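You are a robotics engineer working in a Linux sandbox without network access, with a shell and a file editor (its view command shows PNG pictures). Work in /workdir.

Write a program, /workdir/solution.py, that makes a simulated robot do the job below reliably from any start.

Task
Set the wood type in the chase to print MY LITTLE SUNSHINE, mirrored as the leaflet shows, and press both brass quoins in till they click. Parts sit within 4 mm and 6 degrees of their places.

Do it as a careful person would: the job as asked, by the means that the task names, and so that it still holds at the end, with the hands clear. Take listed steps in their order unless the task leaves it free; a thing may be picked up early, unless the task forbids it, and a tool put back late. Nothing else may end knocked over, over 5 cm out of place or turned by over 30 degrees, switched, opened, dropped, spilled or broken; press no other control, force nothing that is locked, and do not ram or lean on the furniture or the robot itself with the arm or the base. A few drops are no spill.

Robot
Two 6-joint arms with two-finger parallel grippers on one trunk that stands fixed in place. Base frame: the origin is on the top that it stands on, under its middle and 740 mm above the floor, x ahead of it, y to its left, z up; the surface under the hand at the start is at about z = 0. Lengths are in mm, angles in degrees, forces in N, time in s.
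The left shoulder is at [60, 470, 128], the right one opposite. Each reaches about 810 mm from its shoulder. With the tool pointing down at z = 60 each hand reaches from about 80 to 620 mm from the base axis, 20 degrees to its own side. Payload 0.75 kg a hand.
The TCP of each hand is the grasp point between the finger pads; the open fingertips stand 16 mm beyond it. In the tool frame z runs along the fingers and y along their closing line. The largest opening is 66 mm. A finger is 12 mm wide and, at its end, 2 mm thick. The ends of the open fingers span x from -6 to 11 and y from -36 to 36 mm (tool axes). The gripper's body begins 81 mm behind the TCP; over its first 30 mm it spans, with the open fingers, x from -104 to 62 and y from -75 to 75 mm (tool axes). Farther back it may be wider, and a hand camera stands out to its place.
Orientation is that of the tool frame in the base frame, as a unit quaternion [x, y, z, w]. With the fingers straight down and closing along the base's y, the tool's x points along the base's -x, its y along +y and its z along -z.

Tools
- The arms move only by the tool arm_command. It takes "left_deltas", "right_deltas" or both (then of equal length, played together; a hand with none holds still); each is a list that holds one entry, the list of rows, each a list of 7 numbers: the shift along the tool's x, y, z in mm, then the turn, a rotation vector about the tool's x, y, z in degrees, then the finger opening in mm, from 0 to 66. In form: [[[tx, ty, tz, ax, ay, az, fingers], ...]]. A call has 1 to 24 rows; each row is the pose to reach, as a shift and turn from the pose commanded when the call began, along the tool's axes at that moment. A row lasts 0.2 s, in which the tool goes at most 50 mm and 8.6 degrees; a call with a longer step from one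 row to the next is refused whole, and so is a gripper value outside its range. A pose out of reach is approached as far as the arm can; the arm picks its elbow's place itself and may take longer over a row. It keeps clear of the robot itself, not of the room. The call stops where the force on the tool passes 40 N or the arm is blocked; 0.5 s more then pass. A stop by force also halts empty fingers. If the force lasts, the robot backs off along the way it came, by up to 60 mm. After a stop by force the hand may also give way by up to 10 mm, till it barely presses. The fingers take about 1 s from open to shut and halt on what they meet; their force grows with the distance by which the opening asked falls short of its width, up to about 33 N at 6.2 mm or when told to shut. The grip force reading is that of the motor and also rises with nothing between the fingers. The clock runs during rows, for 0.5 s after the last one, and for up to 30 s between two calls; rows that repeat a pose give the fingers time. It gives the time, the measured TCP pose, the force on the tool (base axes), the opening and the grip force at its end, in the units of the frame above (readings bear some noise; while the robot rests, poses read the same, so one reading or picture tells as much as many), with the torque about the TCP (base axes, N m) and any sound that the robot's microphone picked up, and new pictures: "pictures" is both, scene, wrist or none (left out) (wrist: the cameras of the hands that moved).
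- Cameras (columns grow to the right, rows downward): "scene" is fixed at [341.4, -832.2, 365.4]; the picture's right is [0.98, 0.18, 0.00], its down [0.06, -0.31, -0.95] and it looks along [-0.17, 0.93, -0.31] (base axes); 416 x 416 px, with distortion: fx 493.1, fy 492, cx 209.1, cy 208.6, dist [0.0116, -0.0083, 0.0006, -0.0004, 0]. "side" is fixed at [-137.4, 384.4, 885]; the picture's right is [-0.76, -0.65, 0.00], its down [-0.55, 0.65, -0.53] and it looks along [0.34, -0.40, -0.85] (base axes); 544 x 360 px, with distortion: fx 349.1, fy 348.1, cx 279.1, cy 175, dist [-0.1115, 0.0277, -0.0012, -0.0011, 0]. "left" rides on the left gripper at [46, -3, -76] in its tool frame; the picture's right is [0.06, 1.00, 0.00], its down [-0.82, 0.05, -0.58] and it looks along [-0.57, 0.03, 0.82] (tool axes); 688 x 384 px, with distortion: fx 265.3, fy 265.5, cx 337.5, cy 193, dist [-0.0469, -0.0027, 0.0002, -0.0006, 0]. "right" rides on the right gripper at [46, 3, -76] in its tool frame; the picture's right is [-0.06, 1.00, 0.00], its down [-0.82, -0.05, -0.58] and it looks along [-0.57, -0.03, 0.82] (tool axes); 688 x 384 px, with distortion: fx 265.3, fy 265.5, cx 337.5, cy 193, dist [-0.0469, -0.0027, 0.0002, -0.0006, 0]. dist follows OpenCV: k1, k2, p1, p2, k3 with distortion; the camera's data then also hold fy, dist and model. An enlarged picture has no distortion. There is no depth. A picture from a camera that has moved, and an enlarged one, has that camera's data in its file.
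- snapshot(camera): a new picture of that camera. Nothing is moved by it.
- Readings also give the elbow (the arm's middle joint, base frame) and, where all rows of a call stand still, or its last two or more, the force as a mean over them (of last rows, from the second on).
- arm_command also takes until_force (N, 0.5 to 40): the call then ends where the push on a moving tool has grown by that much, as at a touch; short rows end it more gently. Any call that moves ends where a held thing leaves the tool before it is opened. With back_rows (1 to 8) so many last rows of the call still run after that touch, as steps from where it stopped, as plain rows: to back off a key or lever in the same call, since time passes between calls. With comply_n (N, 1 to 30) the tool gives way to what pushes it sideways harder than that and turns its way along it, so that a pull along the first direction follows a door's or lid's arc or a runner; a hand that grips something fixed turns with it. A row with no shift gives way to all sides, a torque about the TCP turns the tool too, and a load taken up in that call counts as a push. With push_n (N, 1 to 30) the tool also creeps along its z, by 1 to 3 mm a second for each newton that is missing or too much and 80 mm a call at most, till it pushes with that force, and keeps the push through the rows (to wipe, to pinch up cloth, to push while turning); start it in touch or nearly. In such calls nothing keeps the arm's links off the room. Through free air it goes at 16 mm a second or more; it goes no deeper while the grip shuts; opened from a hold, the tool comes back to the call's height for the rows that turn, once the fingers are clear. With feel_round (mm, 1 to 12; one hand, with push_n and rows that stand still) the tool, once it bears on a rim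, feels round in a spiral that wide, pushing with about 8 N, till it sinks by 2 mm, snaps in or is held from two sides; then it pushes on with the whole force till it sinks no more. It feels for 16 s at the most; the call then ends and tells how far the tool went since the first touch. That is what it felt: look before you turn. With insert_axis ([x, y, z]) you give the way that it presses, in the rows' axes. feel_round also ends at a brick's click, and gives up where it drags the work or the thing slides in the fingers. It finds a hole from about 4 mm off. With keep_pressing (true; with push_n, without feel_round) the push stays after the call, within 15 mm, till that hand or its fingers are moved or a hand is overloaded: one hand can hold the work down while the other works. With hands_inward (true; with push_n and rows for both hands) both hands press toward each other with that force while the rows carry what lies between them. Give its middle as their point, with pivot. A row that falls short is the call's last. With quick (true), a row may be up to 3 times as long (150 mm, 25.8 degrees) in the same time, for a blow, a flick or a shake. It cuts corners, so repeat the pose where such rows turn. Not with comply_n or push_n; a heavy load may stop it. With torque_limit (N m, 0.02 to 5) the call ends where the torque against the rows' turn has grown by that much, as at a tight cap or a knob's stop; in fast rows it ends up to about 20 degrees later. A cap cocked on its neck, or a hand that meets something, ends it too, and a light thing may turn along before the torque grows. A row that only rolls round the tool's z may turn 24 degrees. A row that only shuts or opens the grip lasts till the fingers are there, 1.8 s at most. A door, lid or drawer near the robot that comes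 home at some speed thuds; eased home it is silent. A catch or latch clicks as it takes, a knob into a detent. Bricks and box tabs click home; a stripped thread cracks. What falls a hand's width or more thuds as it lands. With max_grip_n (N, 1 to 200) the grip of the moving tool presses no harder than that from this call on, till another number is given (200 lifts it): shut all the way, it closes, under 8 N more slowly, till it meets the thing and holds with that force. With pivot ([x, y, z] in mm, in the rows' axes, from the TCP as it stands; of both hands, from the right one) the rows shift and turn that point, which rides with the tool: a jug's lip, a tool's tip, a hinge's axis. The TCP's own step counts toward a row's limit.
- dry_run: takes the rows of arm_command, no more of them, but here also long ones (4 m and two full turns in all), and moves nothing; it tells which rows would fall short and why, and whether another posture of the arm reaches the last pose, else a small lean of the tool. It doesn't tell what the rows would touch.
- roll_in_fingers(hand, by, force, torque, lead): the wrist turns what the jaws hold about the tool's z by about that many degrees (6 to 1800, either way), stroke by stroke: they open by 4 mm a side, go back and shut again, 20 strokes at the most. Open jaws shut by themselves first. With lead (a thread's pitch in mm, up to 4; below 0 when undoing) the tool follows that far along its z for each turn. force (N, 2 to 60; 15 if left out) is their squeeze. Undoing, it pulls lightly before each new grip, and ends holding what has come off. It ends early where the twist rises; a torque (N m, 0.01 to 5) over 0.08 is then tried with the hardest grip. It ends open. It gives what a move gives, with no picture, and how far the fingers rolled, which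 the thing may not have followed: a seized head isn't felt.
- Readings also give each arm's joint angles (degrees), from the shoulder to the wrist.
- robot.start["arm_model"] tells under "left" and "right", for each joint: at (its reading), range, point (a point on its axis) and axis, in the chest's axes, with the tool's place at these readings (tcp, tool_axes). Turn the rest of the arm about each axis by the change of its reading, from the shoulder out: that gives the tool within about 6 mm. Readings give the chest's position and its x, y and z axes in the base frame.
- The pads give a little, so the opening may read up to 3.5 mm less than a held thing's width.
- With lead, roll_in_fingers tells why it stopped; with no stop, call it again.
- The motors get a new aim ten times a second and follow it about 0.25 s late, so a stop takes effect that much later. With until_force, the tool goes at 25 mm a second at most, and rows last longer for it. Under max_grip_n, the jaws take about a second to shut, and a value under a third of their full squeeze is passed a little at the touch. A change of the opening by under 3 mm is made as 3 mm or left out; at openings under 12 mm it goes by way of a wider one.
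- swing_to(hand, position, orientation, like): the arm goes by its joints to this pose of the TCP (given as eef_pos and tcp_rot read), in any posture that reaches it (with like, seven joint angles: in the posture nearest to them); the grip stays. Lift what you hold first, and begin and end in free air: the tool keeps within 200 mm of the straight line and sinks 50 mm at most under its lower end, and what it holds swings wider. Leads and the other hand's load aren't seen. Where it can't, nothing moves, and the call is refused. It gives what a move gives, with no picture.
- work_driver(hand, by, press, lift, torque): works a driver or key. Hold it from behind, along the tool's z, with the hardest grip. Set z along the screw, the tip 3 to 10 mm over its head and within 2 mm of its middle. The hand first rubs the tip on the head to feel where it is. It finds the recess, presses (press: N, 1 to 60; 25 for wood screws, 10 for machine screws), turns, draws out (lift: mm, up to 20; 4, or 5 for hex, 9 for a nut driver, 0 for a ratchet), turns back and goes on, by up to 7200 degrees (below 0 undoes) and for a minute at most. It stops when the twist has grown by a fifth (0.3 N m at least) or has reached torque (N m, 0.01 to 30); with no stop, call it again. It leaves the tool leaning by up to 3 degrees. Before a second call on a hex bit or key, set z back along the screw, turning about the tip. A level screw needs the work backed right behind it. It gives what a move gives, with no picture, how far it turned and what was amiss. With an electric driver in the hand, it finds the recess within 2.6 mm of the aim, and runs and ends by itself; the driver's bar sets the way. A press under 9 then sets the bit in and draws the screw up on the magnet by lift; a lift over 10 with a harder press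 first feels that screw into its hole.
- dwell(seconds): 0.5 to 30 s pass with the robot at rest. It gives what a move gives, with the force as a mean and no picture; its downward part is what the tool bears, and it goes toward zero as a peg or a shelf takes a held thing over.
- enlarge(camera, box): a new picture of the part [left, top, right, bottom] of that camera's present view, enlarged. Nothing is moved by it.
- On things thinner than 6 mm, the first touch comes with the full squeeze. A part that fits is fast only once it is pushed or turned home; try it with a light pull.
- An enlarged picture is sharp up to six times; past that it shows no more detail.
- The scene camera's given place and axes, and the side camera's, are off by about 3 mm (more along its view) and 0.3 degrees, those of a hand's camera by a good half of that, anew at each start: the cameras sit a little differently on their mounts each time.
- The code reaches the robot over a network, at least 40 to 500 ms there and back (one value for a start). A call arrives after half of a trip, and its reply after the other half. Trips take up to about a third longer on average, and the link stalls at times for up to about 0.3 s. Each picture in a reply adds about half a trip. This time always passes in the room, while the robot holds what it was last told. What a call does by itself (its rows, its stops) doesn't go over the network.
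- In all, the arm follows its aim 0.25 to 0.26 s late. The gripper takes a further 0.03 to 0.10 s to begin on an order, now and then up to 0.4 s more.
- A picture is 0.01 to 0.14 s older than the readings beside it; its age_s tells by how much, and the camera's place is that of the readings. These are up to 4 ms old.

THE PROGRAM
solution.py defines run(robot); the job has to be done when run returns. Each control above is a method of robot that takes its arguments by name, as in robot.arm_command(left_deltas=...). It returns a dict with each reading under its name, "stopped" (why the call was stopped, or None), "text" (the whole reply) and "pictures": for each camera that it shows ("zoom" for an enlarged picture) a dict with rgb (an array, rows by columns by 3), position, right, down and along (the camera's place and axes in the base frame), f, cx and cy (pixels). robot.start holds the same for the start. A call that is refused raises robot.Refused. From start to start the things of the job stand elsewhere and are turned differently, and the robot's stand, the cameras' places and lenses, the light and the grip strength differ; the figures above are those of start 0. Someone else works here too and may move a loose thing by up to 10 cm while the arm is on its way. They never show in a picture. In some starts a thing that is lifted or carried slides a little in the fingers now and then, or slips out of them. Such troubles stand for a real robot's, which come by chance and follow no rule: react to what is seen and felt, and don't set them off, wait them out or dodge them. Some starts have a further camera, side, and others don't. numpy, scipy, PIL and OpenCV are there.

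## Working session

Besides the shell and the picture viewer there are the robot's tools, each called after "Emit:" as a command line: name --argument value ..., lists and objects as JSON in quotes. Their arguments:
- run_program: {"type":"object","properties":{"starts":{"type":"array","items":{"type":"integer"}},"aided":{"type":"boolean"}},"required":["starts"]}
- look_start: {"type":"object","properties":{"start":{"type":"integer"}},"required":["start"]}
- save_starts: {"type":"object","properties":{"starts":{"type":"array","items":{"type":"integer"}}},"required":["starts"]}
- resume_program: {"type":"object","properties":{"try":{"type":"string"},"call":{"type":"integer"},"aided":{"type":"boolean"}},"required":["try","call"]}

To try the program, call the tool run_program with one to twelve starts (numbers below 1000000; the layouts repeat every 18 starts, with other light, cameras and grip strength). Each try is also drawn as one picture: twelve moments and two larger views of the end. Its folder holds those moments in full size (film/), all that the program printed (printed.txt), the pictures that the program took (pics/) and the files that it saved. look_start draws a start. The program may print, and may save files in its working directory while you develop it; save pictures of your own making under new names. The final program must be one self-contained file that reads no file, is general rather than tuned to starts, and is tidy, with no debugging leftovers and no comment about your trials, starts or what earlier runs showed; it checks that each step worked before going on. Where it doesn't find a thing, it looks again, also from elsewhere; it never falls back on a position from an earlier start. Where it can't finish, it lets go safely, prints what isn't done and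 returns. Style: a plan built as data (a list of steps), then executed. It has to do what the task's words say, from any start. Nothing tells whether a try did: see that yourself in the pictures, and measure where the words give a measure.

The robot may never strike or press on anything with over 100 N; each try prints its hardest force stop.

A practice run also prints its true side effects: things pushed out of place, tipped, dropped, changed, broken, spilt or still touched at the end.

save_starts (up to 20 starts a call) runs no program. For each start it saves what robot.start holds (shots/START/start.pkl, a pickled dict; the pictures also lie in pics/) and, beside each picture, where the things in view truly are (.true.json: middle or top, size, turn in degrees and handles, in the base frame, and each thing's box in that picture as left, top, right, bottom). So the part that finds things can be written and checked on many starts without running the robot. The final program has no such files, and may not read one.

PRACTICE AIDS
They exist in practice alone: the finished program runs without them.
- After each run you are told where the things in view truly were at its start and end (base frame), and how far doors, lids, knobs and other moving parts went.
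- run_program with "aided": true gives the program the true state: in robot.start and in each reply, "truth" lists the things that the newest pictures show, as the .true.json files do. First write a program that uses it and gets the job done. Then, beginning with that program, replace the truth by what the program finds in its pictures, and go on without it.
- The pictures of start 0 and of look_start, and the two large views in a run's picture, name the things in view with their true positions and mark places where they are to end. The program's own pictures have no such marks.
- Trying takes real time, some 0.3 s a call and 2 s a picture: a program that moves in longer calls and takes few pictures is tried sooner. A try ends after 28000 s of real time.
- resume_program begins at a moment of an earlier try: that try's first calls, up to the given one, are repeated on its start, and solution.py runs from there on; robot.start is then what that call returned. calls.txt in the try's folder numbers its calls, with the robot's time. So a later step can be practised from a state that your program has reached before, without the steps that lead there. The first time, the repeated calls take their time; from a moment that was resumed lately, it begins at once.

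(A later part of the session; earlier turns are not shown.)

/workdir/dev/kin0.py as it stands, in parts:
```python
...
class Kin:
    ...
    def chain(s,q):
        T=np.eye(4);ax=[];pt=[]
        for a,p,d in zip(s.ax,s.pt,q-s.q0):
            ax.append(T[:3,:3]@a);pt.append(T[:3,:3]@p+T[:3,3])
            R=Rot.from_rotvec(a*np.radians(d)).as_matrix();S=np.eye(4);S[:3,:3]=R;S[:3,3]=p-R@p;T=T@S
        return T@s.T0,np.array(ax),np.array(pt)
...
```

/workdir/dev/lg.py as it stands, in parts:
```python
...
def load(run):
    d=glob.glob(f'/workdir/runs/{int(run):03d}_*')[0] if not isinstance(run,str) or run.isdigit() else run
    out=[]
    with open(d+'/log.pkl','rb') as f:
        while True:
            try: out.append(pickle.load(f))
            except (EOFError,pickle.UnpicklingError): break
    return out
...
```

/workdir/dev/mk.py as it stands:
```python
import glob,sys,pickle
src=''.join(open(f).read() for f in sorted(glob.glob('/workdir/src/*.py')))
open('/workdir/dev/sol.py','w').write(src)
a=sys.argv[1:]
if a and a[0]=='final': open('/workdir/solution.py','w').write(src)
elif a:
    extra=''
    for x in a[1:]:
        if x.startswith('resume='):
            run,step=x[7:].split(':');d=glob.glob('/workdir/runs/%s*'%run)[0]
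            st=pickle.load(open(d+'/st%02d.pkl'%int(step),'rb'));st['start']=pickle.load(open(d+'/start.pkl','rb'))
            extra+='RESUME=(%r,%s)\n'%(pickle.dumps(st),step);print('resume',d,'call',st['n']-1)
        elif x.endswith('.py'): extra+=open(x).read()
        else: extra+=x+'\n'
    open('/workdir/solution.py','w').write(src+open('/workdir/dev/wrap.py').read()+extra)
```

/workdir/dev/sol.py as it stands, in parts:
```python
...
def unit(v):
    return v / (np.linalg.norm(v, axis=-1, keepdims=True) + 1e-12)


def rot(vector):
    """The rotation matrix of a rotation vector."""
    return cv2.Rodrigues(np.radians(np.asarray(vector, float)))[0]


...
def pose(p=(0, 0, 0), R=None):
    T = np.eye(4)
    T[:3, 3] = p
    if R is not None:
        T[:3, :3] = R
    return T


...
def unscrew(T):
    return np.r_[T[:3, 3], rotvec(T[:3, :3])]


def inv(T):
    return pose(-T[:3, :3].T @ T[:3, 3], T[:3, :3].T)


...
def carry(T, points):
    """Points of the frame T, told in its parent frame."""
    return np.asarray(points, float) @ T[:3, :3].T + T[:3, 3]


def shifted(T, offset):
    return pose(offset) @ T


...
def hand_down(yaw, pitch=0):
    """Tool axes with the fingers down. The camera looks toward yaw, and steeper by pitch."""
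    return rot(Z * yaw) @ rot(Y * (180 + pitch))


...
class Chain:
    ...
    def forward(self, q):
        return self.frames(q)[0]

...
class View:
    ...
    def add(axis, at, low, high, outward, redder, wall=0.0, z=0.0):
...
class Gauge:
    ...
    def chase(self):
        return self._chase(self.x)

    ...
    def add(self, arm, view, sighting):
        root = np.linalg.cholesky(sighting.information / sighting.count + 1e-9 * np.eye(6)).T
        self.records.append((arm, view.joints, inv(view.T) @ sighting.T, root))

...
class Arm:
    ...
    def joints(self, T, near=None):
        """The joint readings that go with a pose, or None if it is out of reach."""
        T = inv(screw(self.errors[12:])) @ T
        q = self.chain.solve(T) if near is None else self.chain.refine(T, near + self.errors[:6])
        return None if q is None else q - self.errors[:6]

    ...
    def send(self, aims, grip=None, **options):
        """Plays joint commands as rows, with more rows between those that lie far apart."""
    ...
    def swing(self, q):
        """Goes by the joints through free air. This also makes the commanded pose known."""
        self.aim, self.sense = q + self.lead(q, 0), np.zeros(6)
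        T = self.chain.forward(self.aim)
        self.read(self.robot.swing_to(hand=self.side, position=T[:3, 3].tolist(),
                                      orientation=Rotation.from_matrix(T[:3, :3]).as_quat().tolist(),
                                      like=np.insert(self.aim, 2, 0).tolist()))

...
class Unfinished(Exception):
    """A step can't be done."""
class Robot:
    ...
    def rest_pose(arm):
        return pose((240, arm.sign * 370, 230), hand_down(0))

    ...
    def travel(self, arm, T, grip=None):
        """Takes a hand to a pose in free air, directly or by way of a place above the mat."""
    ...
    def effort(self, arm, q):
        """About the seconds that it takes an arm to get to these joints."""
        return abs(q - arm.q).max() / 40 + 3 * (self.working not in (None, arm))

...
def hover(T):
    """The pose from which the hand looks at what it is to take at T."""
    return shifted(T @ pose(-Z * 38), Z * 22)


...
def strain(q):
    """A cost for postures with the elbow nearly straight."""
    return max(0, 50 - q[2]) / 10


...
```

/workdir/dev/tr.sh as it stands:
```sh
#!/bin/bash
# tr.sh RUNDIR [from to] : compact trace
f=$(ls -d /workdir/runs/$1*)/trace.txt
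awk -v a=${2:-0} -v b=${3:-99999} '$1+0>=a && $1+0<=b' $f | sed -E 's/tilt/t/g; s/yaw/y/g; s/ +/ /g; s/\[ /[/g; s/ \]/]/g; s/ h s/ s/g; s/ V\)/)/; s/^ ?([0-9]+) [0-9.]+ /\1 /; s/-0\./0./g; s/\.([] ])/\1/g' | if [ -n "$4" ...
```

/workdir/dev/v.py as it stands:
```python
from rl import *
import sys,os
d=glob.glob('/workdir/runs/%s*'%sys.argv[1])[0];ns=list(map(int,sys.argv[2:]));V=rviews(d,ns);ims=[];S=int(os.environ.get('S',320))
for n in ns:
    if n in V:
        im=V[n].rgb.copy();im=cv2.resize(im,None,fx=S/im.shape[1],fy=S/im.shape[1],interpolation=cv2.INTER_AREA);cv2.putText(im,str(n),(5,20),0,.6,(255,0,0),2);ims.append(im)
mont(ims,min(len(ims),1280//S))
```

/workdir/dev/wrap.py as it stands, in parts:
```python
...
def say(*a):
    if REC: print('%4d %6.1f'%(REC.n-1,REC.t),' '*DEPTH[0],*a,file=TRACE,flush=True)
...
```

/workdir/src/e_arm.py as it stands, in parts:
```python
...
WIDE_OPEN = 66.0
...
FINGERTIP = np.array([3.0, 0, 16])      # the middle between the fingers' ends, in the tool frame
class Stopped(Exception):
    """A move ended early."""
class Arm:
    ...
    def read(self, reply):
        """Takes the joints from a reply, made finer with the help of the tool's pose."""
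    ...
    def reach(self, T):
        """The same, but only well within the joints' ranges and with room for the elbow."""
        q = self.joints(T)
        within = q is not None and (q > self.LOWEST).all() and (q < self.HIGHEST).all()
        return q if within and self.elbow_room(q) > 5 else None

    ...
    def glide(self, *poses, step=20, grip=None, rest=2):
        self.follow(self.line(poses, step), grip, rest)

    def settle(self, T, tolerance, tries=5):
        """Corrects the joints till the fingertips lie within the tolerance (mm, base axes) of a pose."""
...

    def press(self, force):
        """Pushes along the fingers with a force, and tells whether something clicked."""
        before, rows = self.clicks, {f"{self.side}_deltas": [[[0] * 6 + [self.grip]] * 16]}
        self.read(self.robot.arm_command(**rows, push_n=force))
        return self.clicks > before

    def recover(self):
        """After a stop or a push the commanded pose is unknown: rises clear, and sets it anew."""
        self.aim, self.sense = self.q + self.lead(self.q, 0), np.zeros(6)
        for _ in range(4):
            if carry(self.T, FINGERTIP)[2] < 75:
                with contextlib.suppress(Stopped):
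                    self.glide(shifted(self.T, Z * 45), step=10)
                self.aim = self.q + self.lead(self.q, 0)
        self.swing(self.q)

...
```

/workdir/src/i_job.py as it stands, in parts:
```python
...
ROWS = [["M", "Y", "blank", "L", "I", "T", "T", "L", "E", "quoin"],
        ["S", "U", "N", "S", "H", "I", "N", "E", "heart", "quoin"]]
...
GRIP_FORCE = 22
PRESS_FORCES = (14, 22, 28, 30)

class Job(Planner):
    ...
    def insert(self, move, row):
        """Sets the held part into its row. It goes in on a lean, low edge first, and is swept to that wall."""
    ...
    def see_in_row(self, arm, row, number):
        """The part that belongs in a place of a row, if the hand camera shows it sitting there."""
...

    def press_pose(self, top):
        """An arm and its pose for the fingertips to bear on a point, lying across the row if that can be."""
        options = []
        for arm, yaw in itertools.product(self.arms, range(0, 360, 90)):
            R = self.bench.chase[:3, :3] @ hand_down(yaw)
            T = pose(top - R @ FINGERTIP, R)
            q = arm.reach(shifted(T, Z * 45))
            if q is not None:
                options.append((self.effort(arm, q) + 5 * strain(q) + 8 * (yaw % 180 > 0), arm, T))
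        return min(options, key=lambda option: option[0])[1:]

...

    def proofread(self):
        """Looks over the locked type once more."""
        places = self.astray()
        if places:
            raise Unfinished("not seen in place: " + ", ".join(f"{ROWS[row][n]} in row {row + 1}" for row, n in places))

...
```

View /workdir/dev/a.png

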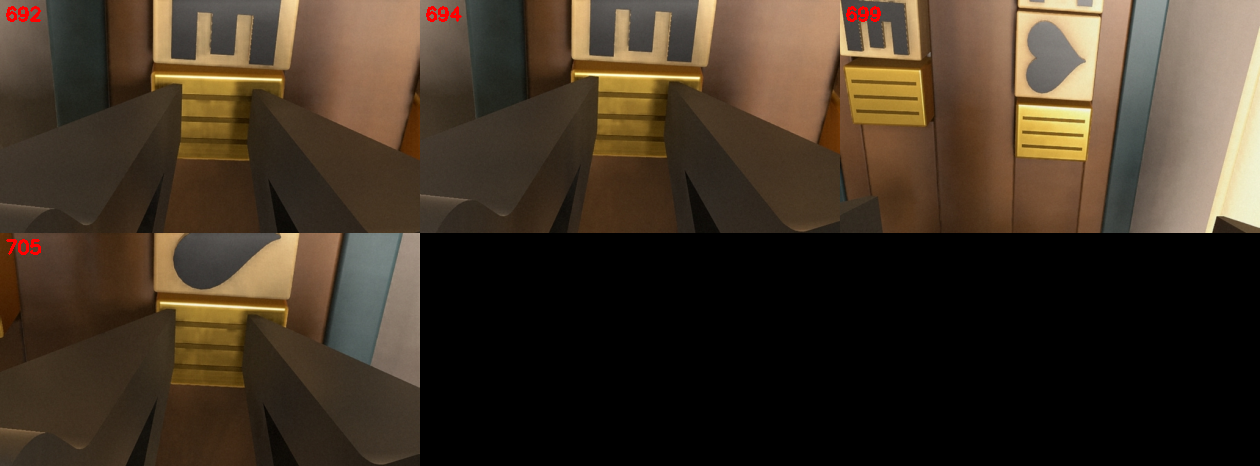

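```bash
cd /workdir; cat dev/ed.py; python - <<'E'
import sys;sys.path.insert(0,'dev')
import re
p='src/e_arm.py';s=open(p).read()
a=s.index('    def press(self, force):');b=s.index('    def recover(self):')
s=s[:a]+'''    def press(self, force, point):
        """Pushes along the fingers with a force, and steers their ends back to a point: a push drives them outward."""
        inward = unit((self.chain.shoulder - point) * (1, 1, 0))
        shift = (np.clip(point - carry(self.T, FINGERTIP), -2, 2) * (1, 1, 0) + inward) @ self.T[:3, :3]
        rows = [[*map(float, shift * min(1, number / 6)), 0, 0, 0, self.grip] for number in range(1, 15)]
        reply = self.robot.arm_command(**{f"{self.side}_deltas": [rows]}, push_n=force)
        self.read(reply)
        if reply["stopped"]:
            raise Stopped(reply["stopped"])

'''+s[b:]
open(p,'w').write(s)
p='src/i_job.py';s=open(p).read()
a=s.index('    def press_pose(self, top):');b=s.index('    def proofread(self):')
s=s[:a]+'''    def press_poses(self, top):
        """The arms and poses by which the fingertips bear on a point, one on each side of its row; the best first."""
        options = []
        for arm, yaw in itertools.product(self.arms, (90, 270)):
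            R = self.bench.chase[:3, :3] @ hand_down(yaw)
            T = pose(top - R @ FINGERTIP, R)
            q = arm.reach(shifted(T, Z * 45))
            if q is not None:
                options.append((self.effort(arm, q) + 5 * strain(q), arm, T))
        return [option[1:] for option in sorted(options, key=lambda option: option[0])]

    def press_quoin(self, arm, T, row):
        """Presses a quoin down, harder each time, till it clicks. The fingers stand apart, so that it can't tip."""
        quoin, clicks = self.bench.rows[row][-1], arm.clicks
        self.travel(arm, hover(T), WIDE_OPEN)
        seen = self.see_in_row(arm, row, len(ROWS[row]) - 1) or quoin
        T = shifted(T, (seen.T - quoin.T)[:3, 3] * (1, 1, 0))
        arm.glide(shifted(T, Z * 30), grip=PRESS_OPENING, rest=5)
        arm.glide(shifted(T, Z * 6), step=12)
        arm.settle(shifted(T, Z * 6), (1.2, 1.2, 2), 4)
        arm.glide(shifted(T, -Z * 2), step=3)
        for force in PRESS_FORCES:
            if arm.clicks == clicks:
                arm.press(force, carry(T, FINGERTIP))

    def lock(self, row):
        """Presses a row's quoin in, from another posture each time that it doesn't click."""
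        quoin = self.bench.rows[row][-1]
        for arm, T in itertools.islice(itertools.cycle(self.press_poses(carry(quoin.T, Z * quoin.half[2]))), 6):
            if row in self.clicked:
                return
            clicks = arm.clicks
            try:
                self.press_quoin(arm, T, row)
            except Stopped as stop:
                print(f"A press was stopped and is begun anew: {stop}")
            self.working.recover()
            if arm.clicks > clicks:
                self.clicked.add(row)
        if row not in self.clicked:
            raise Unfinished("the quoin didn't click")

'''+s[b:]
s=s.replace("PRESS_FORCES = (14, 22, 28, 30)","PRESS_FORCES, PRESS_OPENING = (12, 17, 22, 27, 27), 12")
open(p,'w').write(s)
E
grep -n "press" dev/wrap.py; dev/tr.sh 016_start35 | head -90
```

```text
def rep(f,a,b,n=1):
    p='/workdir/src/'+f;s=open(p).read()
    assert s.count(a)>=1,('missing',f,a[:60])
    assert n!=1 or s.count(a)==1,('multi',f,a[:60])
    open(p,'w').write(s.replace(a,b))
def span(f,a,b,new):
    p='/workdir/src/'+f;s=open(p).read();assert s.count(a)==1,('count',s.count(a),a);i=s.index(a);j=s.index(b,i+1) if b else len(s)
    open(p,'w').write(s[:i]+new+s[j:])
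5:np.set_printoptions(suppress=True,precision=1,linewidth=220)
61:    trace(Arm,'press',post=lambda s,r,*a:'tip%s F%s'%(carry(s.T,FINGERTIP),REC.last[s.side+'_ft_force']))
0 === step 0 find the chase and gauge the arms wall 0
5 find_chase -> T[204.1 -22.4 18] 
52 solve -> [0.4 0.6 0.6 0.5 0.7 0.9 0.8 0.6 0.8 1 0.4 0.4 0.3 0.5 0.5 0.2 0.5 0.5 0.5 0.4] 
[206.3 3.3 18 0 0 0.6]
[0.4 0.7 0.6 0.5 -2.7 -1 0.9 0.6 -2 0.2 0.2 0.1 0 0.2 0.4 0 0 0]
[0.9 0.3 0.1 0.7 0.4 0.3 0 -2.3 -3.9 0.2 0 0 0 0.2 0.4 0 0 0] 
52 === step 1 find the parts wall 86
52 survey f
53 scan left 0
55 obs left (<O [334.1 164.1 17.6] t0 y-177 s0.94 m0.98>) 
56 obs left (<Y [388.8 -28.4 17.4] t0 y168 s0.86 m0.98>) 
57 obs left (<A [274.2 218.4 17.6] t0 y4 s0.86 m0.98>) 
58 obs left (<None [364.4 -72.4 13.8] t0 y137 h[19.3 21.7 13.6] s0.98 m0.00>) 
59 obs left (<None [381.3 180.2 14.6] t0 y113 h[19.7 21.7 15.7] s0.90 m0.00>) 
60 obs left (<R [333 272.5 17.7] t0 y-3 s0.90 m0.98>) 
61 obs left (<None [186.6 162.7 17.6] t0 y-159 h[10.9 21.8 21.4] s0.91 m0.00>) 
62 obs left (None) 
63 scan left 0
65 obs left (<U [120.7 239 18.1] t0 y119 s0.90 m0.99>) 
66 obs left (<heart [374.2 313.9 17.7] t0 y12 s0.97 m0.89>) 
67 obs left (<None [326.9 361.4 6.7] t0 y143 h[21.4 22 13.8] s0.85 m0.00>) 
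68 obs left (<L [253.4 290.4 17.6] t0 y66 s0.90 m0.99>) 
70 scan right 0
72 obs right (<S [407.4 -129.6 17.5] t0 y-124 s0.94 m0.97>) 
73 obs right (<E [410.7 -87.8 17.9] t0 y131 s0.79 m0.98>) 
74 obs right (<T [307.2 -145.6 17.9] t0 y-170 s1.00 m0.95>) 
75 obs right (<S [262.6 -168.9 17.8] t0 y90 s0.98 m0.97>) 
76 obs right (<None [363.8 -74.4 14.7] t0 y-134 h[22.1 19.7 16.1] s0.98 m0.00>) 
77 obs right (None) 
78 obs right (None) 
79 scan right 0
81 obs right (<None [94.3 -318.5 9.4] t0 y-178 h[22.6 21.5 18.4] s0.84 m0.00>) cpu1.4
82 obs right (<E [164.6 -235.2 17.9] t0 y105 s0.90 m0.98>) 
83 obs right (<N [103.2 -176.2 11.2] t9 y43 s0.59 m0.93>) 
84 obs right (None) 
85 obs right (<I [185.1 162.3 17.7] t0 y21 s0.88 m0.97>) 
86 obs right (None) 
87 obs right (None) 
88 obs right (None) 
89 scan right 0
91 obs right (<None [599.6 -425.7 13.2] t36 y-99 h[20.9 22.4 13.4] s0.94 m0.00>) cpu1.4
92 obs right (<T [294.7 -275.4 18] t0 y88 s0.94 m0.99>) 
93 obs right (<None [413 -319.8 18.7] t35 y91 h[20.3 22.1 13.8] s0.81 m0.00>) cpu1.9
94 obs right (<None [363.9 -74.9 14.8] t0 y138 h[20.1 21.9 16.1] s0.95 m0.00>) 
95 obs right (None) 
96 scan right 0
98 obs right (<None [94.4 -318.1 9.4] t0 y-177 h[22.8 21.4 18.4] s0.97 m0.00>) 
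99 obs right (None) 
100 obs right (None) cpu1.5
101 obs right (None) 
103 scan left 0
105 obs left (<H [196 332.2 17.4] t0 y-73 s0.89 m0.98>) 
106 obs left (None) 
107 obs left (None) 
108 obs left (None) 
109 scan left 0
111 obs left (<None [379.9 181.1 14.6] t0 y114 h[19.8 21.8 15.6] s0.79 m0.00>) 
112 obs left (<I [418.7 123.9 17.5] t0 y-150 s0.90 m0.98>) 
112 identify <None [326.9 361.4 6.7] t0 y143 h[21.4 22 13.8] s0.85 m0.00>
114 obs left (<None [326.7 360.9 7] t0 y143 h[21.2 21.8 13.8] s0.84 m0.00>) 
116 obs left (<None [323 362.1 6.9] t0 y142 h[21.1 21.9 13.8] s0.85 m0.00>) 
119 obs left (<L [326 366 6.7] t90 y144 s0.77 m0.97>) 
119 identify -> (<L [326 366 6.7] t90 y144 s0.77 m0.97> False) cpu1.6
119 identify <None [379.9 181.1 14.6] t0 y114 h[19.8 21.8 15.6] s0.79 m0.00>
121 obs left (<quoin [381.5 185 14.5] t90 y112 s0.93 m0.94>) 
121 identify -> (<quoin [381.5 185 14.5] t90 y112 s0.93 m0.94> False) 
121 identify <None [363.9 -74.9 14.8] t0 y138 h[20.1 21.9 16.1] s0.95 m0.00>
123 obs left (<quoin [365.2 -71.5 14.9] t90 y137 s0.91 m0.93>) 
123 identify -> (<quoin [365.2 -71.5 14.9] t90 y137 s0.91 m0.93> False) 
123 identify <None [94.4 -318.1 9.4] t0 y-177 h[22.8 21.4 18.4] s0.97 m0.00>
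127 obs right (<M [92.9 -317.9 9.8] t90 y-89 s0.60 m0.93>) 
127 identify -> (<M [92.9 -317.9 9.8] t90 y-89 s0.60 m0.93> False) 
127 identify <None [599.6 -425.7 13.2] t36 y-99 h[20.9 22.4 13.4] s0.94 m0.00>
129 obs right (None) 
129 identify -> (None False) 
129 identify <None [413 -319.8 18.7] t35 y91 h[20.3 22.1 13.8] s0.81 m0.00>
131 obs right (None) 
131 identify -> (None False) 
131 === step 2 set M in row 1 wall 196
131 next <M -> <right ax[0 -1 0] z[0.9 0 0.3] o34 site[212.1 -301.7 16.5]> 
133 obs right (<M [94.3 -319.2 9.2] t90 y-88 s1.00 m0.00>) 
134 TEXT ["right hand out of reach, approached as far as the arm can: row 1 (row 1: the arm would meet the robot's body; short by 7.0 mm and 0.0 degrees)"]
145 pick -> False 
145 next <M -> <right ax[0 -1 0] z[0.9 0 0.3] o34 site[212.1 -301.7 16.5]> 
147 obs right (<M [94.4 -319.1 8.9] t90 y-88 s1.00 m0.00>) 
159 pick -> False 
159 next <M -> <right ax[0 -1 0] z[0.9 0 0.3] o34 site[212.1 -301.7 16.5]> 
161 obs right (<M [94.3 -318.9 9.4] t90 y-88 s1.00 m0.00>) 
173 pick -> False 
173 next <M -> <right ax[0 -1 0] z[0.9 0 0.3] o34 site[212.1 -301.7 16.5]> 
```

```bash
cd /workdir; W=220 dev/tr.sh 016_start35 131 160 1; grep -c 'would meet' runs/*/trace.txt | grep -v ':0'; grep -h 'TEXT' runs/01[0-6]*/trace.txt | grep -v snap | cut -c1-220 | head -20;  python - <<'E'
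import sys;sys.path.insert(0,'/workdir/dev')
from lg import *
for e in load('/workdir/runs/016_start35'):
    if e['n'] in (132,134,135,137,140) and e['name']=='arm_command': r=e['r'];print(e['n'],r['right_joint angles'],r['right_eef_pos'],r['right_elbow'])
E
S=420 python dev/v.py 016_start35 133 147
```

```text
131 obs right (None) 
131 identify -> (None False) 
131 === step 2 set M in row 1 wall 196
131 set_part 0 0
131 next <M -> <right ax[0 -1 0] z[0.9 0 0.3] o34 site[212.1 -301.7 16.5]> 
131 pick <M [92.9 -317.9 9.8] t90 y-89 s0.60 m0.93> <right ax[0 -1 0] z[0.9 0 0.3] o34 site[212.1 -301.7 16.5]>
133 obs right (<M [94.3 -319.2 9.2] t90 y-88 s1.00 m0.00>) 
134 TEXT ["right hand out of reach, approached as far as the arm can: row 1 (row 1: the arm would meet the robot's body; short by 7.0 mm and 0.0 degrees)"]
134 glide T[102.6 -318.9 41.2] -> None off[9.8 0.7 34.8] F[4.1 2.4 6.4] w34.0 
136 settle T[102.6 -318.9 41.2] (1.5 1.5 4) 2 -> False off[5.8 -1.7 31.7] 
137 glide T[102.6 -318.9 23.2] -> None off[9.5 0.2 34.5] F[1 0.3 7.9] w34.0 
140 settle T[102.6 -318.9 23.2] 1.2 3 -> False off[4.8 -1.2 30.4] 
142 let_go right 33.999920631002475
145 glide T[125.3 -324.6 127.4] T[125.3 -324.6 168.4] -> None off[10.7 1.3 32.8] F[0.3 2.3 -10.3] w34.0 
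145 pick -> False 
145 next <M -> <right ax[0 -1 0] z[0.9 0 0.3] o34 site[212.1 -301.7 16.5]> 
145 pick <M [94.3 -319.2 9.2] t90 y-88 s1.00 m0.00> <right ax[0 -1 0] z[0.9 0 0.3] o34 site[212.1 -301.7 16.5]>
147 obs right (<M [94.4 -319.1 8.9] t90 y-88 s1.00 m0.00>) 
148 glide T[102.7 -318.9 40.9] -> None off[9 0.7 33.9] F[0.6 0.6 5.4] w32.9 
150 settle T[102.7 -318.9 40.9] (1.5 1.5 4) 2 -> False off[4.9 0.8 30.9] 
151 glide T[102.7 -318.9 22.9] -> None off[10.1 0.1 34.3] F[1.4 0.1 8] w32.9 
154 settle T[102.7 -318.9 22.9] 1.2 3 -> False off[4.9 -1.2 30.2] 
156 let_go right 33.999867554649626
159 glide T[125.4 -321.5 129.3] T[125.4 -321.5 170.3] -> None off[10.2 1.7 32.8] F[0.6 1.8 -9.1] w34.0 
159 pick -> False 
159 next <M -> <right ax[0 -1 0] z[0.9 0 0.3] o34 site[212.1 -301.7 16.5]> 
159 pick <M [94.4 -319.1 8.9] t90 y-88 s1.00 m0.00> <right ax[0 -1 0] z[0.9 0 0.3] o34 site[212.1 -301.7 16.5]>
runs/016_start35/trace.txt:1
   6   12.4  TEXT ["right joints allow a turn about the tool's z of: [220.0, -120.0]"]
   7   17.8  TEXT ["right joints allow a turn about the tool's z of: [310.0, -30.0]"]
   8   19.8  TEXT ["right joints allow a turn about the tool's z of: [330.0, -10.0]"]
  10   25.5  TEXT ["right joints allow a turn about the tool's z of: [330.0, -20.0]"]
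  11   26.3  TEXT ["right joints allow a turn about the tool's z of: [330.0, -20.0]"]
  13   30.2  TEXT ["right joints allow a turn about the tool's z of: [310.0, -30.0]"]
  15   35.9  TEXT ["right joints allow a turn about the tool's z of: [230.0, -110.0]"]
  16   37.9  TEXT ["right joints allow a turn about the tool's z of: [220.0, -130.0]"]
  18   42.0  TEXT ["right joints allow a turn about the tool's z of: [190.0, -150.0]"]
  20   45.1  TEXT ["right joints allow a turn about the tool's z of: [170.0, -170.0]"]
  22   48.8  TEXT ["right joints allow a turn about the tool's z of: [100.0, -240.0]"]
  24   53.1  TEXT ["right joints allow a turn about the tool's z of: [40.0, -300.0]"]
  26   57.1  TEXT ["right joints allow a turn about the tool's z of: [30.0, -310.0]"]
  28   60.1  TEXT ["right joints allow a turn about the tool's z of: [0.0, -340.0]"]
  30   65.6  TEXT ["right joints allow a turn about the tool's z of: [140.0, -200.0]"]
  31   71.1  TEXT ["left joints allow a turn about the tool's z of: [130.0, -220.0]"]
  32   76.5  TEXT ["left joints allow a turn about the tool's z of: [30.0, -320.0]"]
  33   78.1  TEXT ["left joints allow a turn about the tool's z of: [20.0, -330.0]"]
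  35   83.6  TEXT ["left joints allow a turn about the tool's z of: [20.0, -330.0]"]
  37   87.3  TEXT ["left joints allow a turn about the tool's z of: [30.0, -310.0]"]
132 [50.7, -22.5, 0.0, 144.5, 15.5, 75.1, 44.1] [108.9, -329.1, 84.3] [22.1, -515.9, 428.0]
134 [51.3, -22.6, 0.0, 145.7, 15.6, 73.4, 43.9] [106.4, -329.9, 78.3] [22.0, -516.9, 428.0]
135 [51.4, -22.3, 0.0, 146.4, 16.3, 72.9, 43.1] [102.8, -330.6, 75.5] [23.0, -516.2, 428.1]
137 [51.4, -19.7, 0.0, 147.7, 16.3, 68.6, 42.2] [105.9, -328.9, 60.2] [32.1, -505.0, 431.0]
140 [52.0, -19.0, 0.0, 148.4, 16.8, 68.0, 42.0] [101.5, -330.1, 56.2] [34.0, -502.9, 431.1]
```

View /workdir/runs/016_start35/film.png

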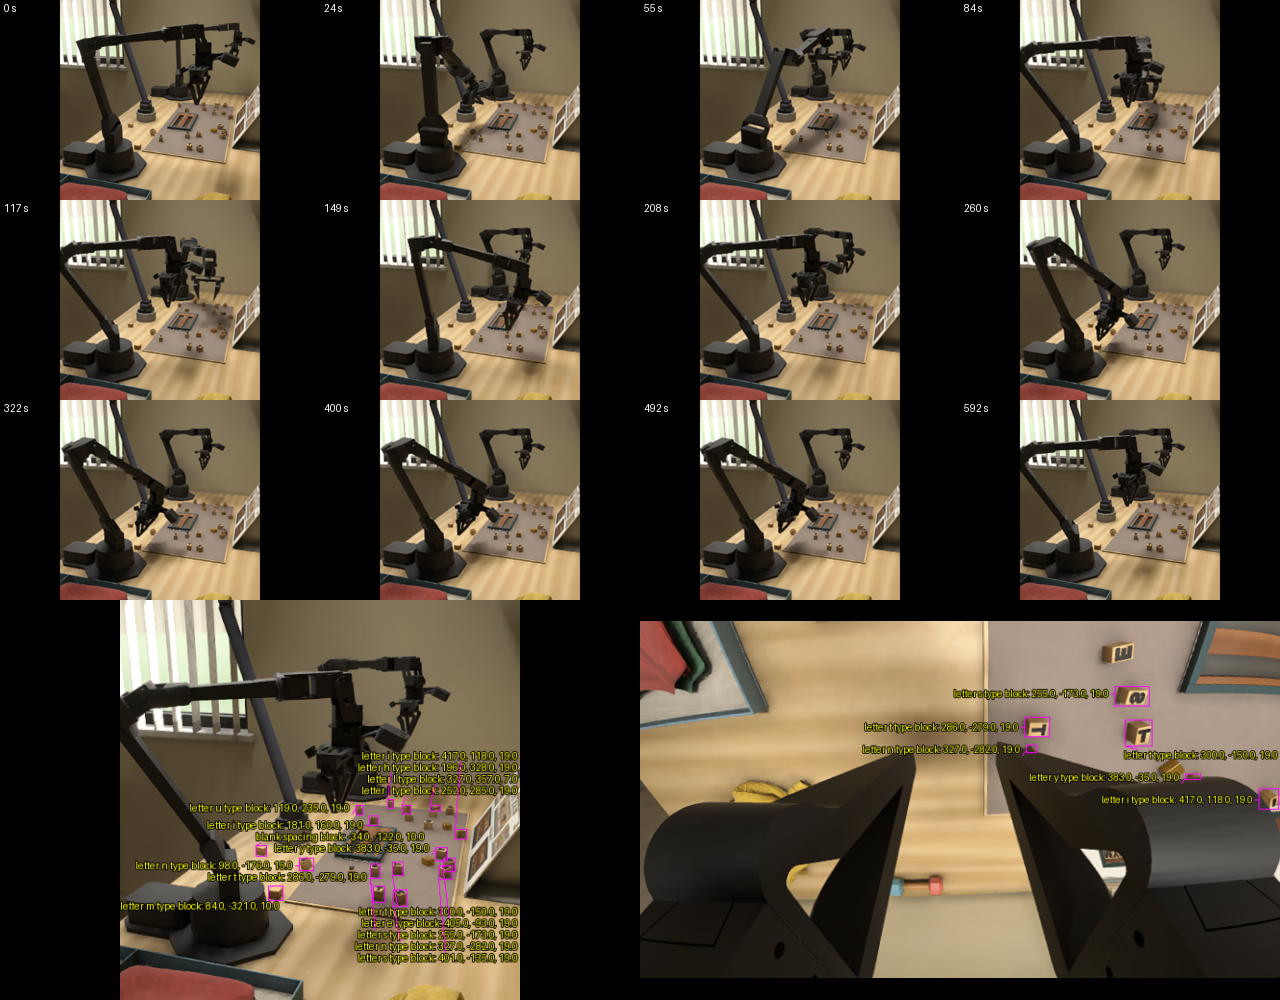

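```bash
cd /workdir; cat dev/wrap.py | sed -n 1,100p; python - <<'E'
import sys;sys.path.insert(0,'/workdir/dev')
from lg import *
for e in load('/workdir/runs/016_start35'):
    if e['n'] in (134,135,136,137,138,139,140) and e['name']=='arm_command': r=e['r'];print(e['n'],r['stopped'],[l for l in r['text'].split('\n') if 'short' in l], [k for k in r if 'reach' in k or 'short' in k])
E
```

```text
# ---- development wrapper ----
import pickle, time, traceback, os, sys
np.set_printoptions(suppress=True,precision=1,linewidth=220)
class Rec:
    def __init__(s,robot,n=0): s.r=robot; s.start=robot.start; s.Refused=robot.Refused; s.n=n; s.t=0; s.f=open('log.pkl','wb'); s.put('start',{},robot.start)
    def put(s,name,kw,r):
        d={k:v for k,v in r.items() if k not in('truth',)}; d['pictures']={c:{**{k:v for k,v in p.items() if k!='rgb'},'png':cv2.imencode('.jpg',p['rgb'][:,:,::-1],[cv2.IMWRITE_JPEG_QUALITY,97,cv2.IMWRITE_JPEG_SAMPLING_FACTOR,cv2.IMWRITE_JPEG_SAMPLING_FACTOR_444])[1]} for c,p in (r.get('pictures') or {}).items()}
        s.t=r.get('t',s.t)
        pickle.dump(dict(n=s.n,name=name,kw=kw,tag='',r=d,wall=time.time()),s.f); s.f.flush(); s.n+=1
    def note(s,name,**kw): pickle.dump(dict(n=s.n-1,name=name,kw=kw,tag='',r={'pictures':{}},wall=time.time()),s.f); s.f.flush()
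    def __getattr__(s,name):
        def f(**kw):
            r=getattr(s.r,name)(**kw); s.put(name,kw,r)
            if 'left_ft_force' in r: s.last=r
            if r.get('stopped'): say('STOP',r['stopped'])
            extra=[l for l in r.get('text','').split('\n') if not l.startswith(('t:','left_','right_','chest','taken','left joints allow','right joints allow')) and name=='arm_command']
            if extra: say('TEXT',extra)
            return r
        return f
REC=None;DEPTH=[0];TRACE=None
def say(*a):
    if REC: print('%4d %6.1f'%(REC.n-1,REC.t),' '*DEPTH[0],*a,file=TRACE,flush=True)
def sh(x):
    if isinstance(x,Part): return '<%s %s tilt%.0f yaw%.0f h%s s%.2f m%.2f>'%(x.kind and x.kind.name,x.T[:3,3],angle(x.T[:3,2],Z),np.degrees(np.arctan2(x.T[1,1],x.T[0,1])),'' if x.kind else x.half*2,x.share,x.match)
    if isinstance(x,Move): return '<%s ax%s z%s o%.0f site%s>'%(x.arm.side,x.grasp[:3,1],x.grasp[:3,2],x.opening,None if x.site is None else x.site[:3,3])
    if isinstance(x,Arm): return x.side
    if isinstance(x,Kind): return x.name
    if isinstance(x,View): return 'V'
    if isinstance(x,Sighting): return '<S %s s%.2f n%d>'%(unscrew(x.T),x.share,x.count)
    if isinstance(x,np.ndarray) and x.shape==(4,4): return 'T%s'%x[:3,3]
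    if isinstance(x,tuple): return '('+' '.join(map(sh,x))+')'
    if callable(x): return 'f'
    return str(x)
def flat(p): return None if p is None else (p.kind and p.kind.name,p.T,p.half,p.share,p.match)
def trace(cls,name,enter=False,post=None):
    f=getattr(cls,name)
    def g(self,*a,**k):
        if enter: say(name,*map(sh,a))
        DEPTH[0]+=1;t0=time.process_time()
        try: r=f(self,*a,**k)
        finally: DEPTH[0]-=1
        if not enter or r is not None: say(name,*([] if enter else map(sh,a)),'->',sh(r),post(self,r,*a) if post else '','cpu%.1f'%(time.process_time()-t0) if time.process_time()-t0>1 else '')
        return r
    setattr(cls,name,g)
def state(job):
    return dict(arms=[{k:v for k,v in vars(a).items() if k not in('robot','chain','lens','held','reply')}|dict(held=flat(a.held)) for a in job.arms],chase=job.bench.chase,loose=[flat(p) for p in job.bench.loose],rows=[[flat(p) for p in r] for r in job.bench.rows],working=job.working and job.working.side)
def unflat(p): return None if p is None else Part(p[0] and KINDS[p[0]],*p[1:])
def restore(job,st):
    for a,d in zip(job.arms,st['arms']): vars(a).update(d);a.held=unflat(d['held'])
    job.bench.chase=job.bench.home=st['chase'];[setattr(a,'clicks',getattr(a,'clicks',0)) for a in job.arms];job.bench.loose=[unflat(p) for p in st['loose']];job.bench.rows=[[unflat(p) for p in r] for r in st['rows']];job.working=next((a for a in job.arms if a.side==st['working']),None)
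def hook():
    for n in ('set_part','pick','put_down','insert','identify','survey','scan','check_set','lock','lost','let_go','mend_rows','proofread','clear_hand','turn_puzzles'):
        if hasattr(Job,n): trace(Job,n,True)
    for n in ('observe','next_move','shift_move','tip_move','see_in_row','find_chase','follow_chase','astray'): trace(Job,n)
    trace(Job,'see_chase',post=lambda s,r,*a:'d%s'%unscrew(inv(s.bench.chase)@r))
    trace(Job,'measure_held',post=lambda s,r,a:sh(a.held)+' rot%s'%rotvec(a.held.T[:3,:3]@max(CUBE_TURNS,key=lambda t:np.trace(t.T@a.held.T[:3,:3])).T))
    trace(Arm,'settle',post=lambda s,r,T,*a:'off%s'%(carry(s.T,FINGERTIP)-carry(T,FINGERTIP)))
    trace(Arm,'glide',post=lambda s,r,*a:'off%s F%s w%.1f'%(carry(s.T,FINGERTIP)-carry(a[-1],FINGERTIP),np.array(REC.last[s.side+'_ft_force']),s.opening))
    trace(Arm,'press',post=lambda s,r,*a:'tip%s F%s'%(carry(s.T,FINGERTIP),REC.last[s.side+'_ft_force']))
    trace(Arm,'recover',True)
    trace(Gauge,'solve',post=lambda s,r:'\n%s\n%s\n%s'%(unscrew(s.chase),*[a.errors for a in s.arms]))
    f=Arm._view
    def v(self,p):
        r=f(self,p);REC.note('view',T=r.T,mount=r.mount,opening=r.opening,side=self.side,held=flat(self.held),job=state(JOB[0]));return r
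    Arm._view=v
JOB=[None];_init=Job.__init__
_run=run;_plan=build_plan
def run(robot):
    global REC,TRACE,build_plan
    TRACE=open('trace.txt','w')
    first=0
    if RESUME:
        saved=pickle.loads(RESUME[0]);first=RESUME[1];start=saved['start']
        for p in start['pictures'].values(): p['rgb']=np.zeros((384,688,3),np.uint8)
    REC=Rec(robot,saved['n']-1 if RESUME else 0)
    if RESUME: REC.start=start
    keep={k:v for k,v in REC.start.items() if k!='truth'};keep['pictures']={c:{**p,'rgb':None} for c,p in keep['pictures'].items() if c in('left','right')}
    pickle.dump(keep,open('start.pkl','wb'))
    hook()
    def init(self,r):
        _init(self,r);JOB[0]=self
        if RESUME: restore(self,saved['job'])
    Job.__init__=init
    def plan():
        out=[]
        for i,(t,a,args) in list(enumerate(EDIT(_plan())))[first:]:
            def step(job,*args,i=i,t=t,a=a):
                pickle.dump(dict(job=state(job),n=REC.n),open('st%02d.pkl'%i,'wb'));say('=== step',i,t,'wall %.0f'%(time.time()-T0));return a(job,*args)
            out.append((t,step,args))
        return out
    build_plan=plan
    try: _run(REC)
    except Exception: traceback.print_exc(file=TRACE);print(traceback.format_exc()[-900:])
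    say('end wall %.0f'%(time.time()-T0))
    for p in JOB[0].bench.loose: say('loose',sh(p))
T0=time.time();RESUME=None;EDIT=lambda p:p
134 None ["right hand out of reach, approached as far as the arm can: row 1 (row 1: the arm would meet the robot's body; short by 7.0 mm and 0.0 degrees)"] ['right hand out of reach, approached as far as the arm can']
135 None [] []
136 None [] []
137 None [] []
138 None [] []
139 None [] []
140 None [] []
```

```bash
cd /workdir; cat > dev/x2.py <<'E'
def probe(job):
    arm=job.arms[0];out=[]
    for a in job.arms: a.swing(a.joints(job.rest_pose(a)))
    for name,c,heading,r0 in (('foot',np.array([60,-470,0.]),65,215),('post',np.zeros(3),-80,200),('post',np.zeros(3),-110,200)):
        way=rot(Z*heading)@X
        for yaw in range(0,360,45):
            for lean in (0,25):
                for opening in (34,66):
                    if opening==66 and lean: continue
                    R=rot(np.cross(Z,way)*lean)@hand_down(yaw)
                    Ts=[pose(c+way*(r0-6*i)+Z*9-R@FINGERTIP,R) for i in range(22)]
                    q=arm.joints(shifted(Ts[0],Z*80))
                    if q is None or abs(q[5])>170: continue
                    o=inv(arm.chain.forward(arm.aim))
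                    rows=[[*map(float,unscrew(o@T)),opening] for T in [shifted(Ts[0],Z*120)]+Ts]
                    if arm.grip!=opening: arm.send([arm.aim]*5,opening)
                    try: r=job.robot.dry_run(right_deltas=[rows])
                    except job.robot.Refused as e: say('REF',e);continue
                    out.append((name,heading,yaw,lean,opening,Ts,r['text']));say(name,heading,yaw,lean,opening,r['text'][:400])
    pickle.dump(out,open('probe.pkl','wb'))
EDIT=lambda p:[('probe',probe,())]
E
python dev/mk.py dev dev/x2.py
```

```text
(no output)
```

Emit:
run_program --starts '[35]'

```text
start 35: the program ran to its end; ended at 116 s after 118 calls; force stops 0; side effects: none; picture: runs/022_start35/film.png
truly, at the start (base frame, mm): letter m type block middle [84.0, -321.0, 10.0], turned -80.0 degrees; letter y type block middle [383.0, -35.0, 19.0], turned 77.0 degrees; blank spacing block middle [-34.0, -122.0, 10.0], turned 82.0 degrees; letter l type block middle [252.0, 285.0, 19.0], turned -25.0 degrees; letter i type block middle [181.0, 160.0, 19.0], turned 111.0 degrees; letter t type block middle [286.0, -279.0, 19.0], turned -2.0 degrees; letter t type block middle [300.0, -150.0, 19.0], turned 100.0 degrees; letter l type block middle [327.0, 357.0, 7.0], turned -131.0 degrees; letter e type block middle [405.0, -93.0, 19.0], turned 40.0 degrees; letter s type block middle [255.0, -173.0, 19.0], turned -1.0 degrees; letter u type block middle [119.0, 235.0, 19.0], turned 29.0 degrees; letter n type block middle [327.0, -282.0, 19.0], turned -134.0 degrees; letter s type block middle [401.0, -135.0, 19.0], turned -35.0 degrees; letter h type block middle [196.0, 328.0, 19.0], turned -163.0 degrees; letter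 i type block middle [417.0, 118.0, 19.0], turned 120.0 degrees; letter n type block middle [98.0, -176.0, 15.0], turned -48.0 degrees
truly, at the end (base frame, mm): letter m type block middle [84.0, -321.0, 10.0], turned -80.0 degrees; letter y type block middle [383.0, -35.0, 19.0], turned 77.0 degrees; blank spacing block middle [-34.0, -122.0, 10.0], turned 82.0 degrees; letter l type block middle [252.0, 285.0, 19.0], turned -25.0 degrees; letter i type block middle [181.0, 160.0, 19.0], turned 111.0 degrees; letter t type block middle [286.0, -279.0, 19.0], turned -2.0 degrees; letter t type block middle [300.0, -150.0, 19.0], turned 100.0 degrees; letter l type block middle [327.0, 357.0, 7.0], turned -131.0 degrees; letter e type block middle [405.0, -93.0, 19.0], turned 40.0 degrees; letter s type block middle [255.0, -173.0, 19.0], turned -1.0 degrees; letter u type block middle [119.0, 235.0, 19.0], turned 29.0 degrees; letter n type block middle [327.0, -282.0, 19.0], turned -134.0 degrees; letter s type block middle [401.0, -135.0, 19.0], turned -35.0 degrees; letter h type block middle [196.0, 328.0, 19.0], turned -163.0 degrees; letter i type block middle [417.0, 118.0, 19.0], turned 120.0 degrees; letter n type block middle [98.0, -176.0, 15.0], turned -48.0 degrees
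All steps are done.
```

```bash
cd /workdir; head -c 5000 runs/022_start35/trace.txt
```

```text
   0    0.0  === step 0 probe wall 0
   4    4.8  foot 65 0 0 34 right hand would fall short: row 13, 14, 15, 16, 17, 18, 19, 20, 21, 22, 23 (row 13: the arm would meet the robot's body; short by 7.0 mm and 0.0 degrees; no clear posture reaches the last pose from here)
   6    8.0  foot 65 0 0 66 right hand would fall short: row 10, 11, 12, 13, 14, 15, 16, 17, 18, 19, 20, 21, 22, 23 (row 10: the arm would meet the robot's body; short by 6.0 mm and 0.0 degrees; no clear posture reaches the last pose from here)
   8   10.3  foot 65 0 25 34 right hand would fall short: row 18, 19, 20, 21, 22, 23 (row 18: the arm would meet the robot's body; short by 8.0 mm and 0.0 degrees; no clear posture reaches the last pose from here)
   9   10.3  foot 65 45 0 34 right hand would fall short: row 14, 15, 16, 17, 18, 19, 20, 21, 22, 23 (row 14: the arm would meet the robot's body; short by 6.0 mm and 0.0 degrees; no clear posture reaches the last pose from here)
  11   12.8  foot 65 45 0 66 right hand would fall short: row 14, 15, 16, 17, 18, 19, 20, 21, 22, 23 (row 14: the arm would meet the robot's body; short by 8.0 mm and 0.0 degrees; no clear posture reaches the last pose from here)
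  13   15.1  foot 65 45 25 34 right hand would fall short: row 19, 20, 21, 22, 23 (row 19: the arm would meet the robot's body; short by 8.0 mm and 0.0 degrees; no clear posture reaches the last pose from here)
  14   15.1  foot 65 90 0 34 right hand would fall short: row 15, 16, 17, 18, 19, 20, 21, 22, 23 (row 15: the arm would meet the robot's body; short by 4.0 mm and 0.0 degrees; no clear posture reaches the last pose from here)
  16   17.5  foot 65 90 0 66 right hand would fall short: row 14, 15, 16, 17, 18, 19, 20, 21, 22, 23 (row 14: the arm would meet the robot's body; short by 4.0 mm and 0.0 degrees; no clear posture reaches the last pose from here)
  18   19.8  foot 65 90 25 34 right hand would fall short: row 20, 21, 22, 23 (row 20: the arm would meet the robot's body; short by 4.0 mm and 0.0 degrees; no clear posture reaches the last pose from here)
  19   19.8  foot 65 135 0 34 right hand would fall short: row 12, 13, 14, 15, 16, 17, 18, 19, 20, 21, 22, 23 (row 12: the arm would meet the robot's body; short by 5.0 mm and 0.0 degrees; no clear posture reaches the last pose from here)
  21   22.3  foot 65 135 0 66 right hand would fall short: row 10, 11, 12, 13, 14, 15, 16, 17, 18, 19, 20, 21, 22, 23 (row 10: the arm would meet the robot's body; short by 7.0 mm and 0.0 degrees; no clear posture reaches the last pose from here)
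  23   24.6  foot 65 135 25 34 right hand would fall short: row 17, 18, 19, 20, 21, 22, 23 (row 17: the arm would meet the robot's body; short by 3.0 mm and 0.0 degrees; no clear posture reaches the last pose from here)
  24   24.6  foot 65 180 0 34 right hand would fall short: row 13, 14, 15, 16, 17, 18, 19, 20, 21, 22, 23 (row 13: the arm would meet the robot's body; short by 8.0 mm and 0.0 degrees; no clear posture reaches the last pose from here)
  26   27.1  foot 65 180 0 66 right hand would fall short: row 10, 11, 12, 13, 14, 15, 16, 17, 18, 19, 20, 21, 22, 23 (row 10: the arm would meet the robot's body; short by 7.0 mm and 0.0 degrees; no clear posture reaches the last pose from here)
  28   29.4  foot 65 180 25 34 right hand would fall short: row 1, 2, 3, 4, 5, 6, 7, 8, 9, 10, 11, 12, 13, 14, 15, 16, 17, 18, 19, 20, 21, 22, 23 (row 1: joint 6 at its end (1 is at the shoulder); short by 62.0 mm and 68.0 degrees; no clear posture reaches the last pose from here)
  29   29.4  foot 65 225 0 34 right hand would fall short: row 1, 2, 3, 4, 5, 6, 7, 8, 9, 10, 11, 12, 13, 14, 15, 16, 17, 18, 19, 20, 21, 22, 23 (row 1: joint 6 at its end (1 is at the shoulder); short by 24.0 mm and 20.0 degrees; no clear posture reaches the last pose from here)
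  31   31.9  foot 65 225 0 66 right hand would fall short: row 1, 2, 3, 4, 5, 6, 7, 8, 9, 10, 11, 12, 13, 14, 15, 16, 17, 18, 19, 20, 21, 22, 23 (row 1: joint 6 at its end (1 is at the shoulder); short by 24.0 mm and 20.0 degrees; no clear posture reaches the last pose from here)
  33   34.2  foot 65 225 25 34 right hand would fall short: row 1, 2, 3, 4, 5, 6, 7, 8, 9, 10, 11, 12, 13, 14, 15, 16, 17, 18, 19, 20, 21, 22, 23 (row 1: joint 6 at its end (1 is at the shoulder); short by 29.0 mm and 24.0 degrees; no clear posture reaches the last pose from here)
  34   34.2  foot 65 270 0 34 right hand would fall short: row 14, 15, 16, 17, 18, 19, 20, 21, 22, 23 (row 14: the arm would meet the robot's body; short by 5.0 mm and 0.0 degrees; no clear posture reaches the last pose from here)
  36   36.6  foot 65 270 0 66 right hand would fall short: row 14, 15, 16, 17, 18, 19, 20, 21, 22, 23 (row 14: the arm would meet the robot's body; short by 9.0 mm and 0.0 degrees; no clear posture reaches the last pose from here)
  38   38.9  foot 65 270 25 34 right hand would fall short: row 20, 21, 22, 23 (row 20: the arm would meet the robot's body; short by 7.0 mm and 0.0 degrees; no 
```

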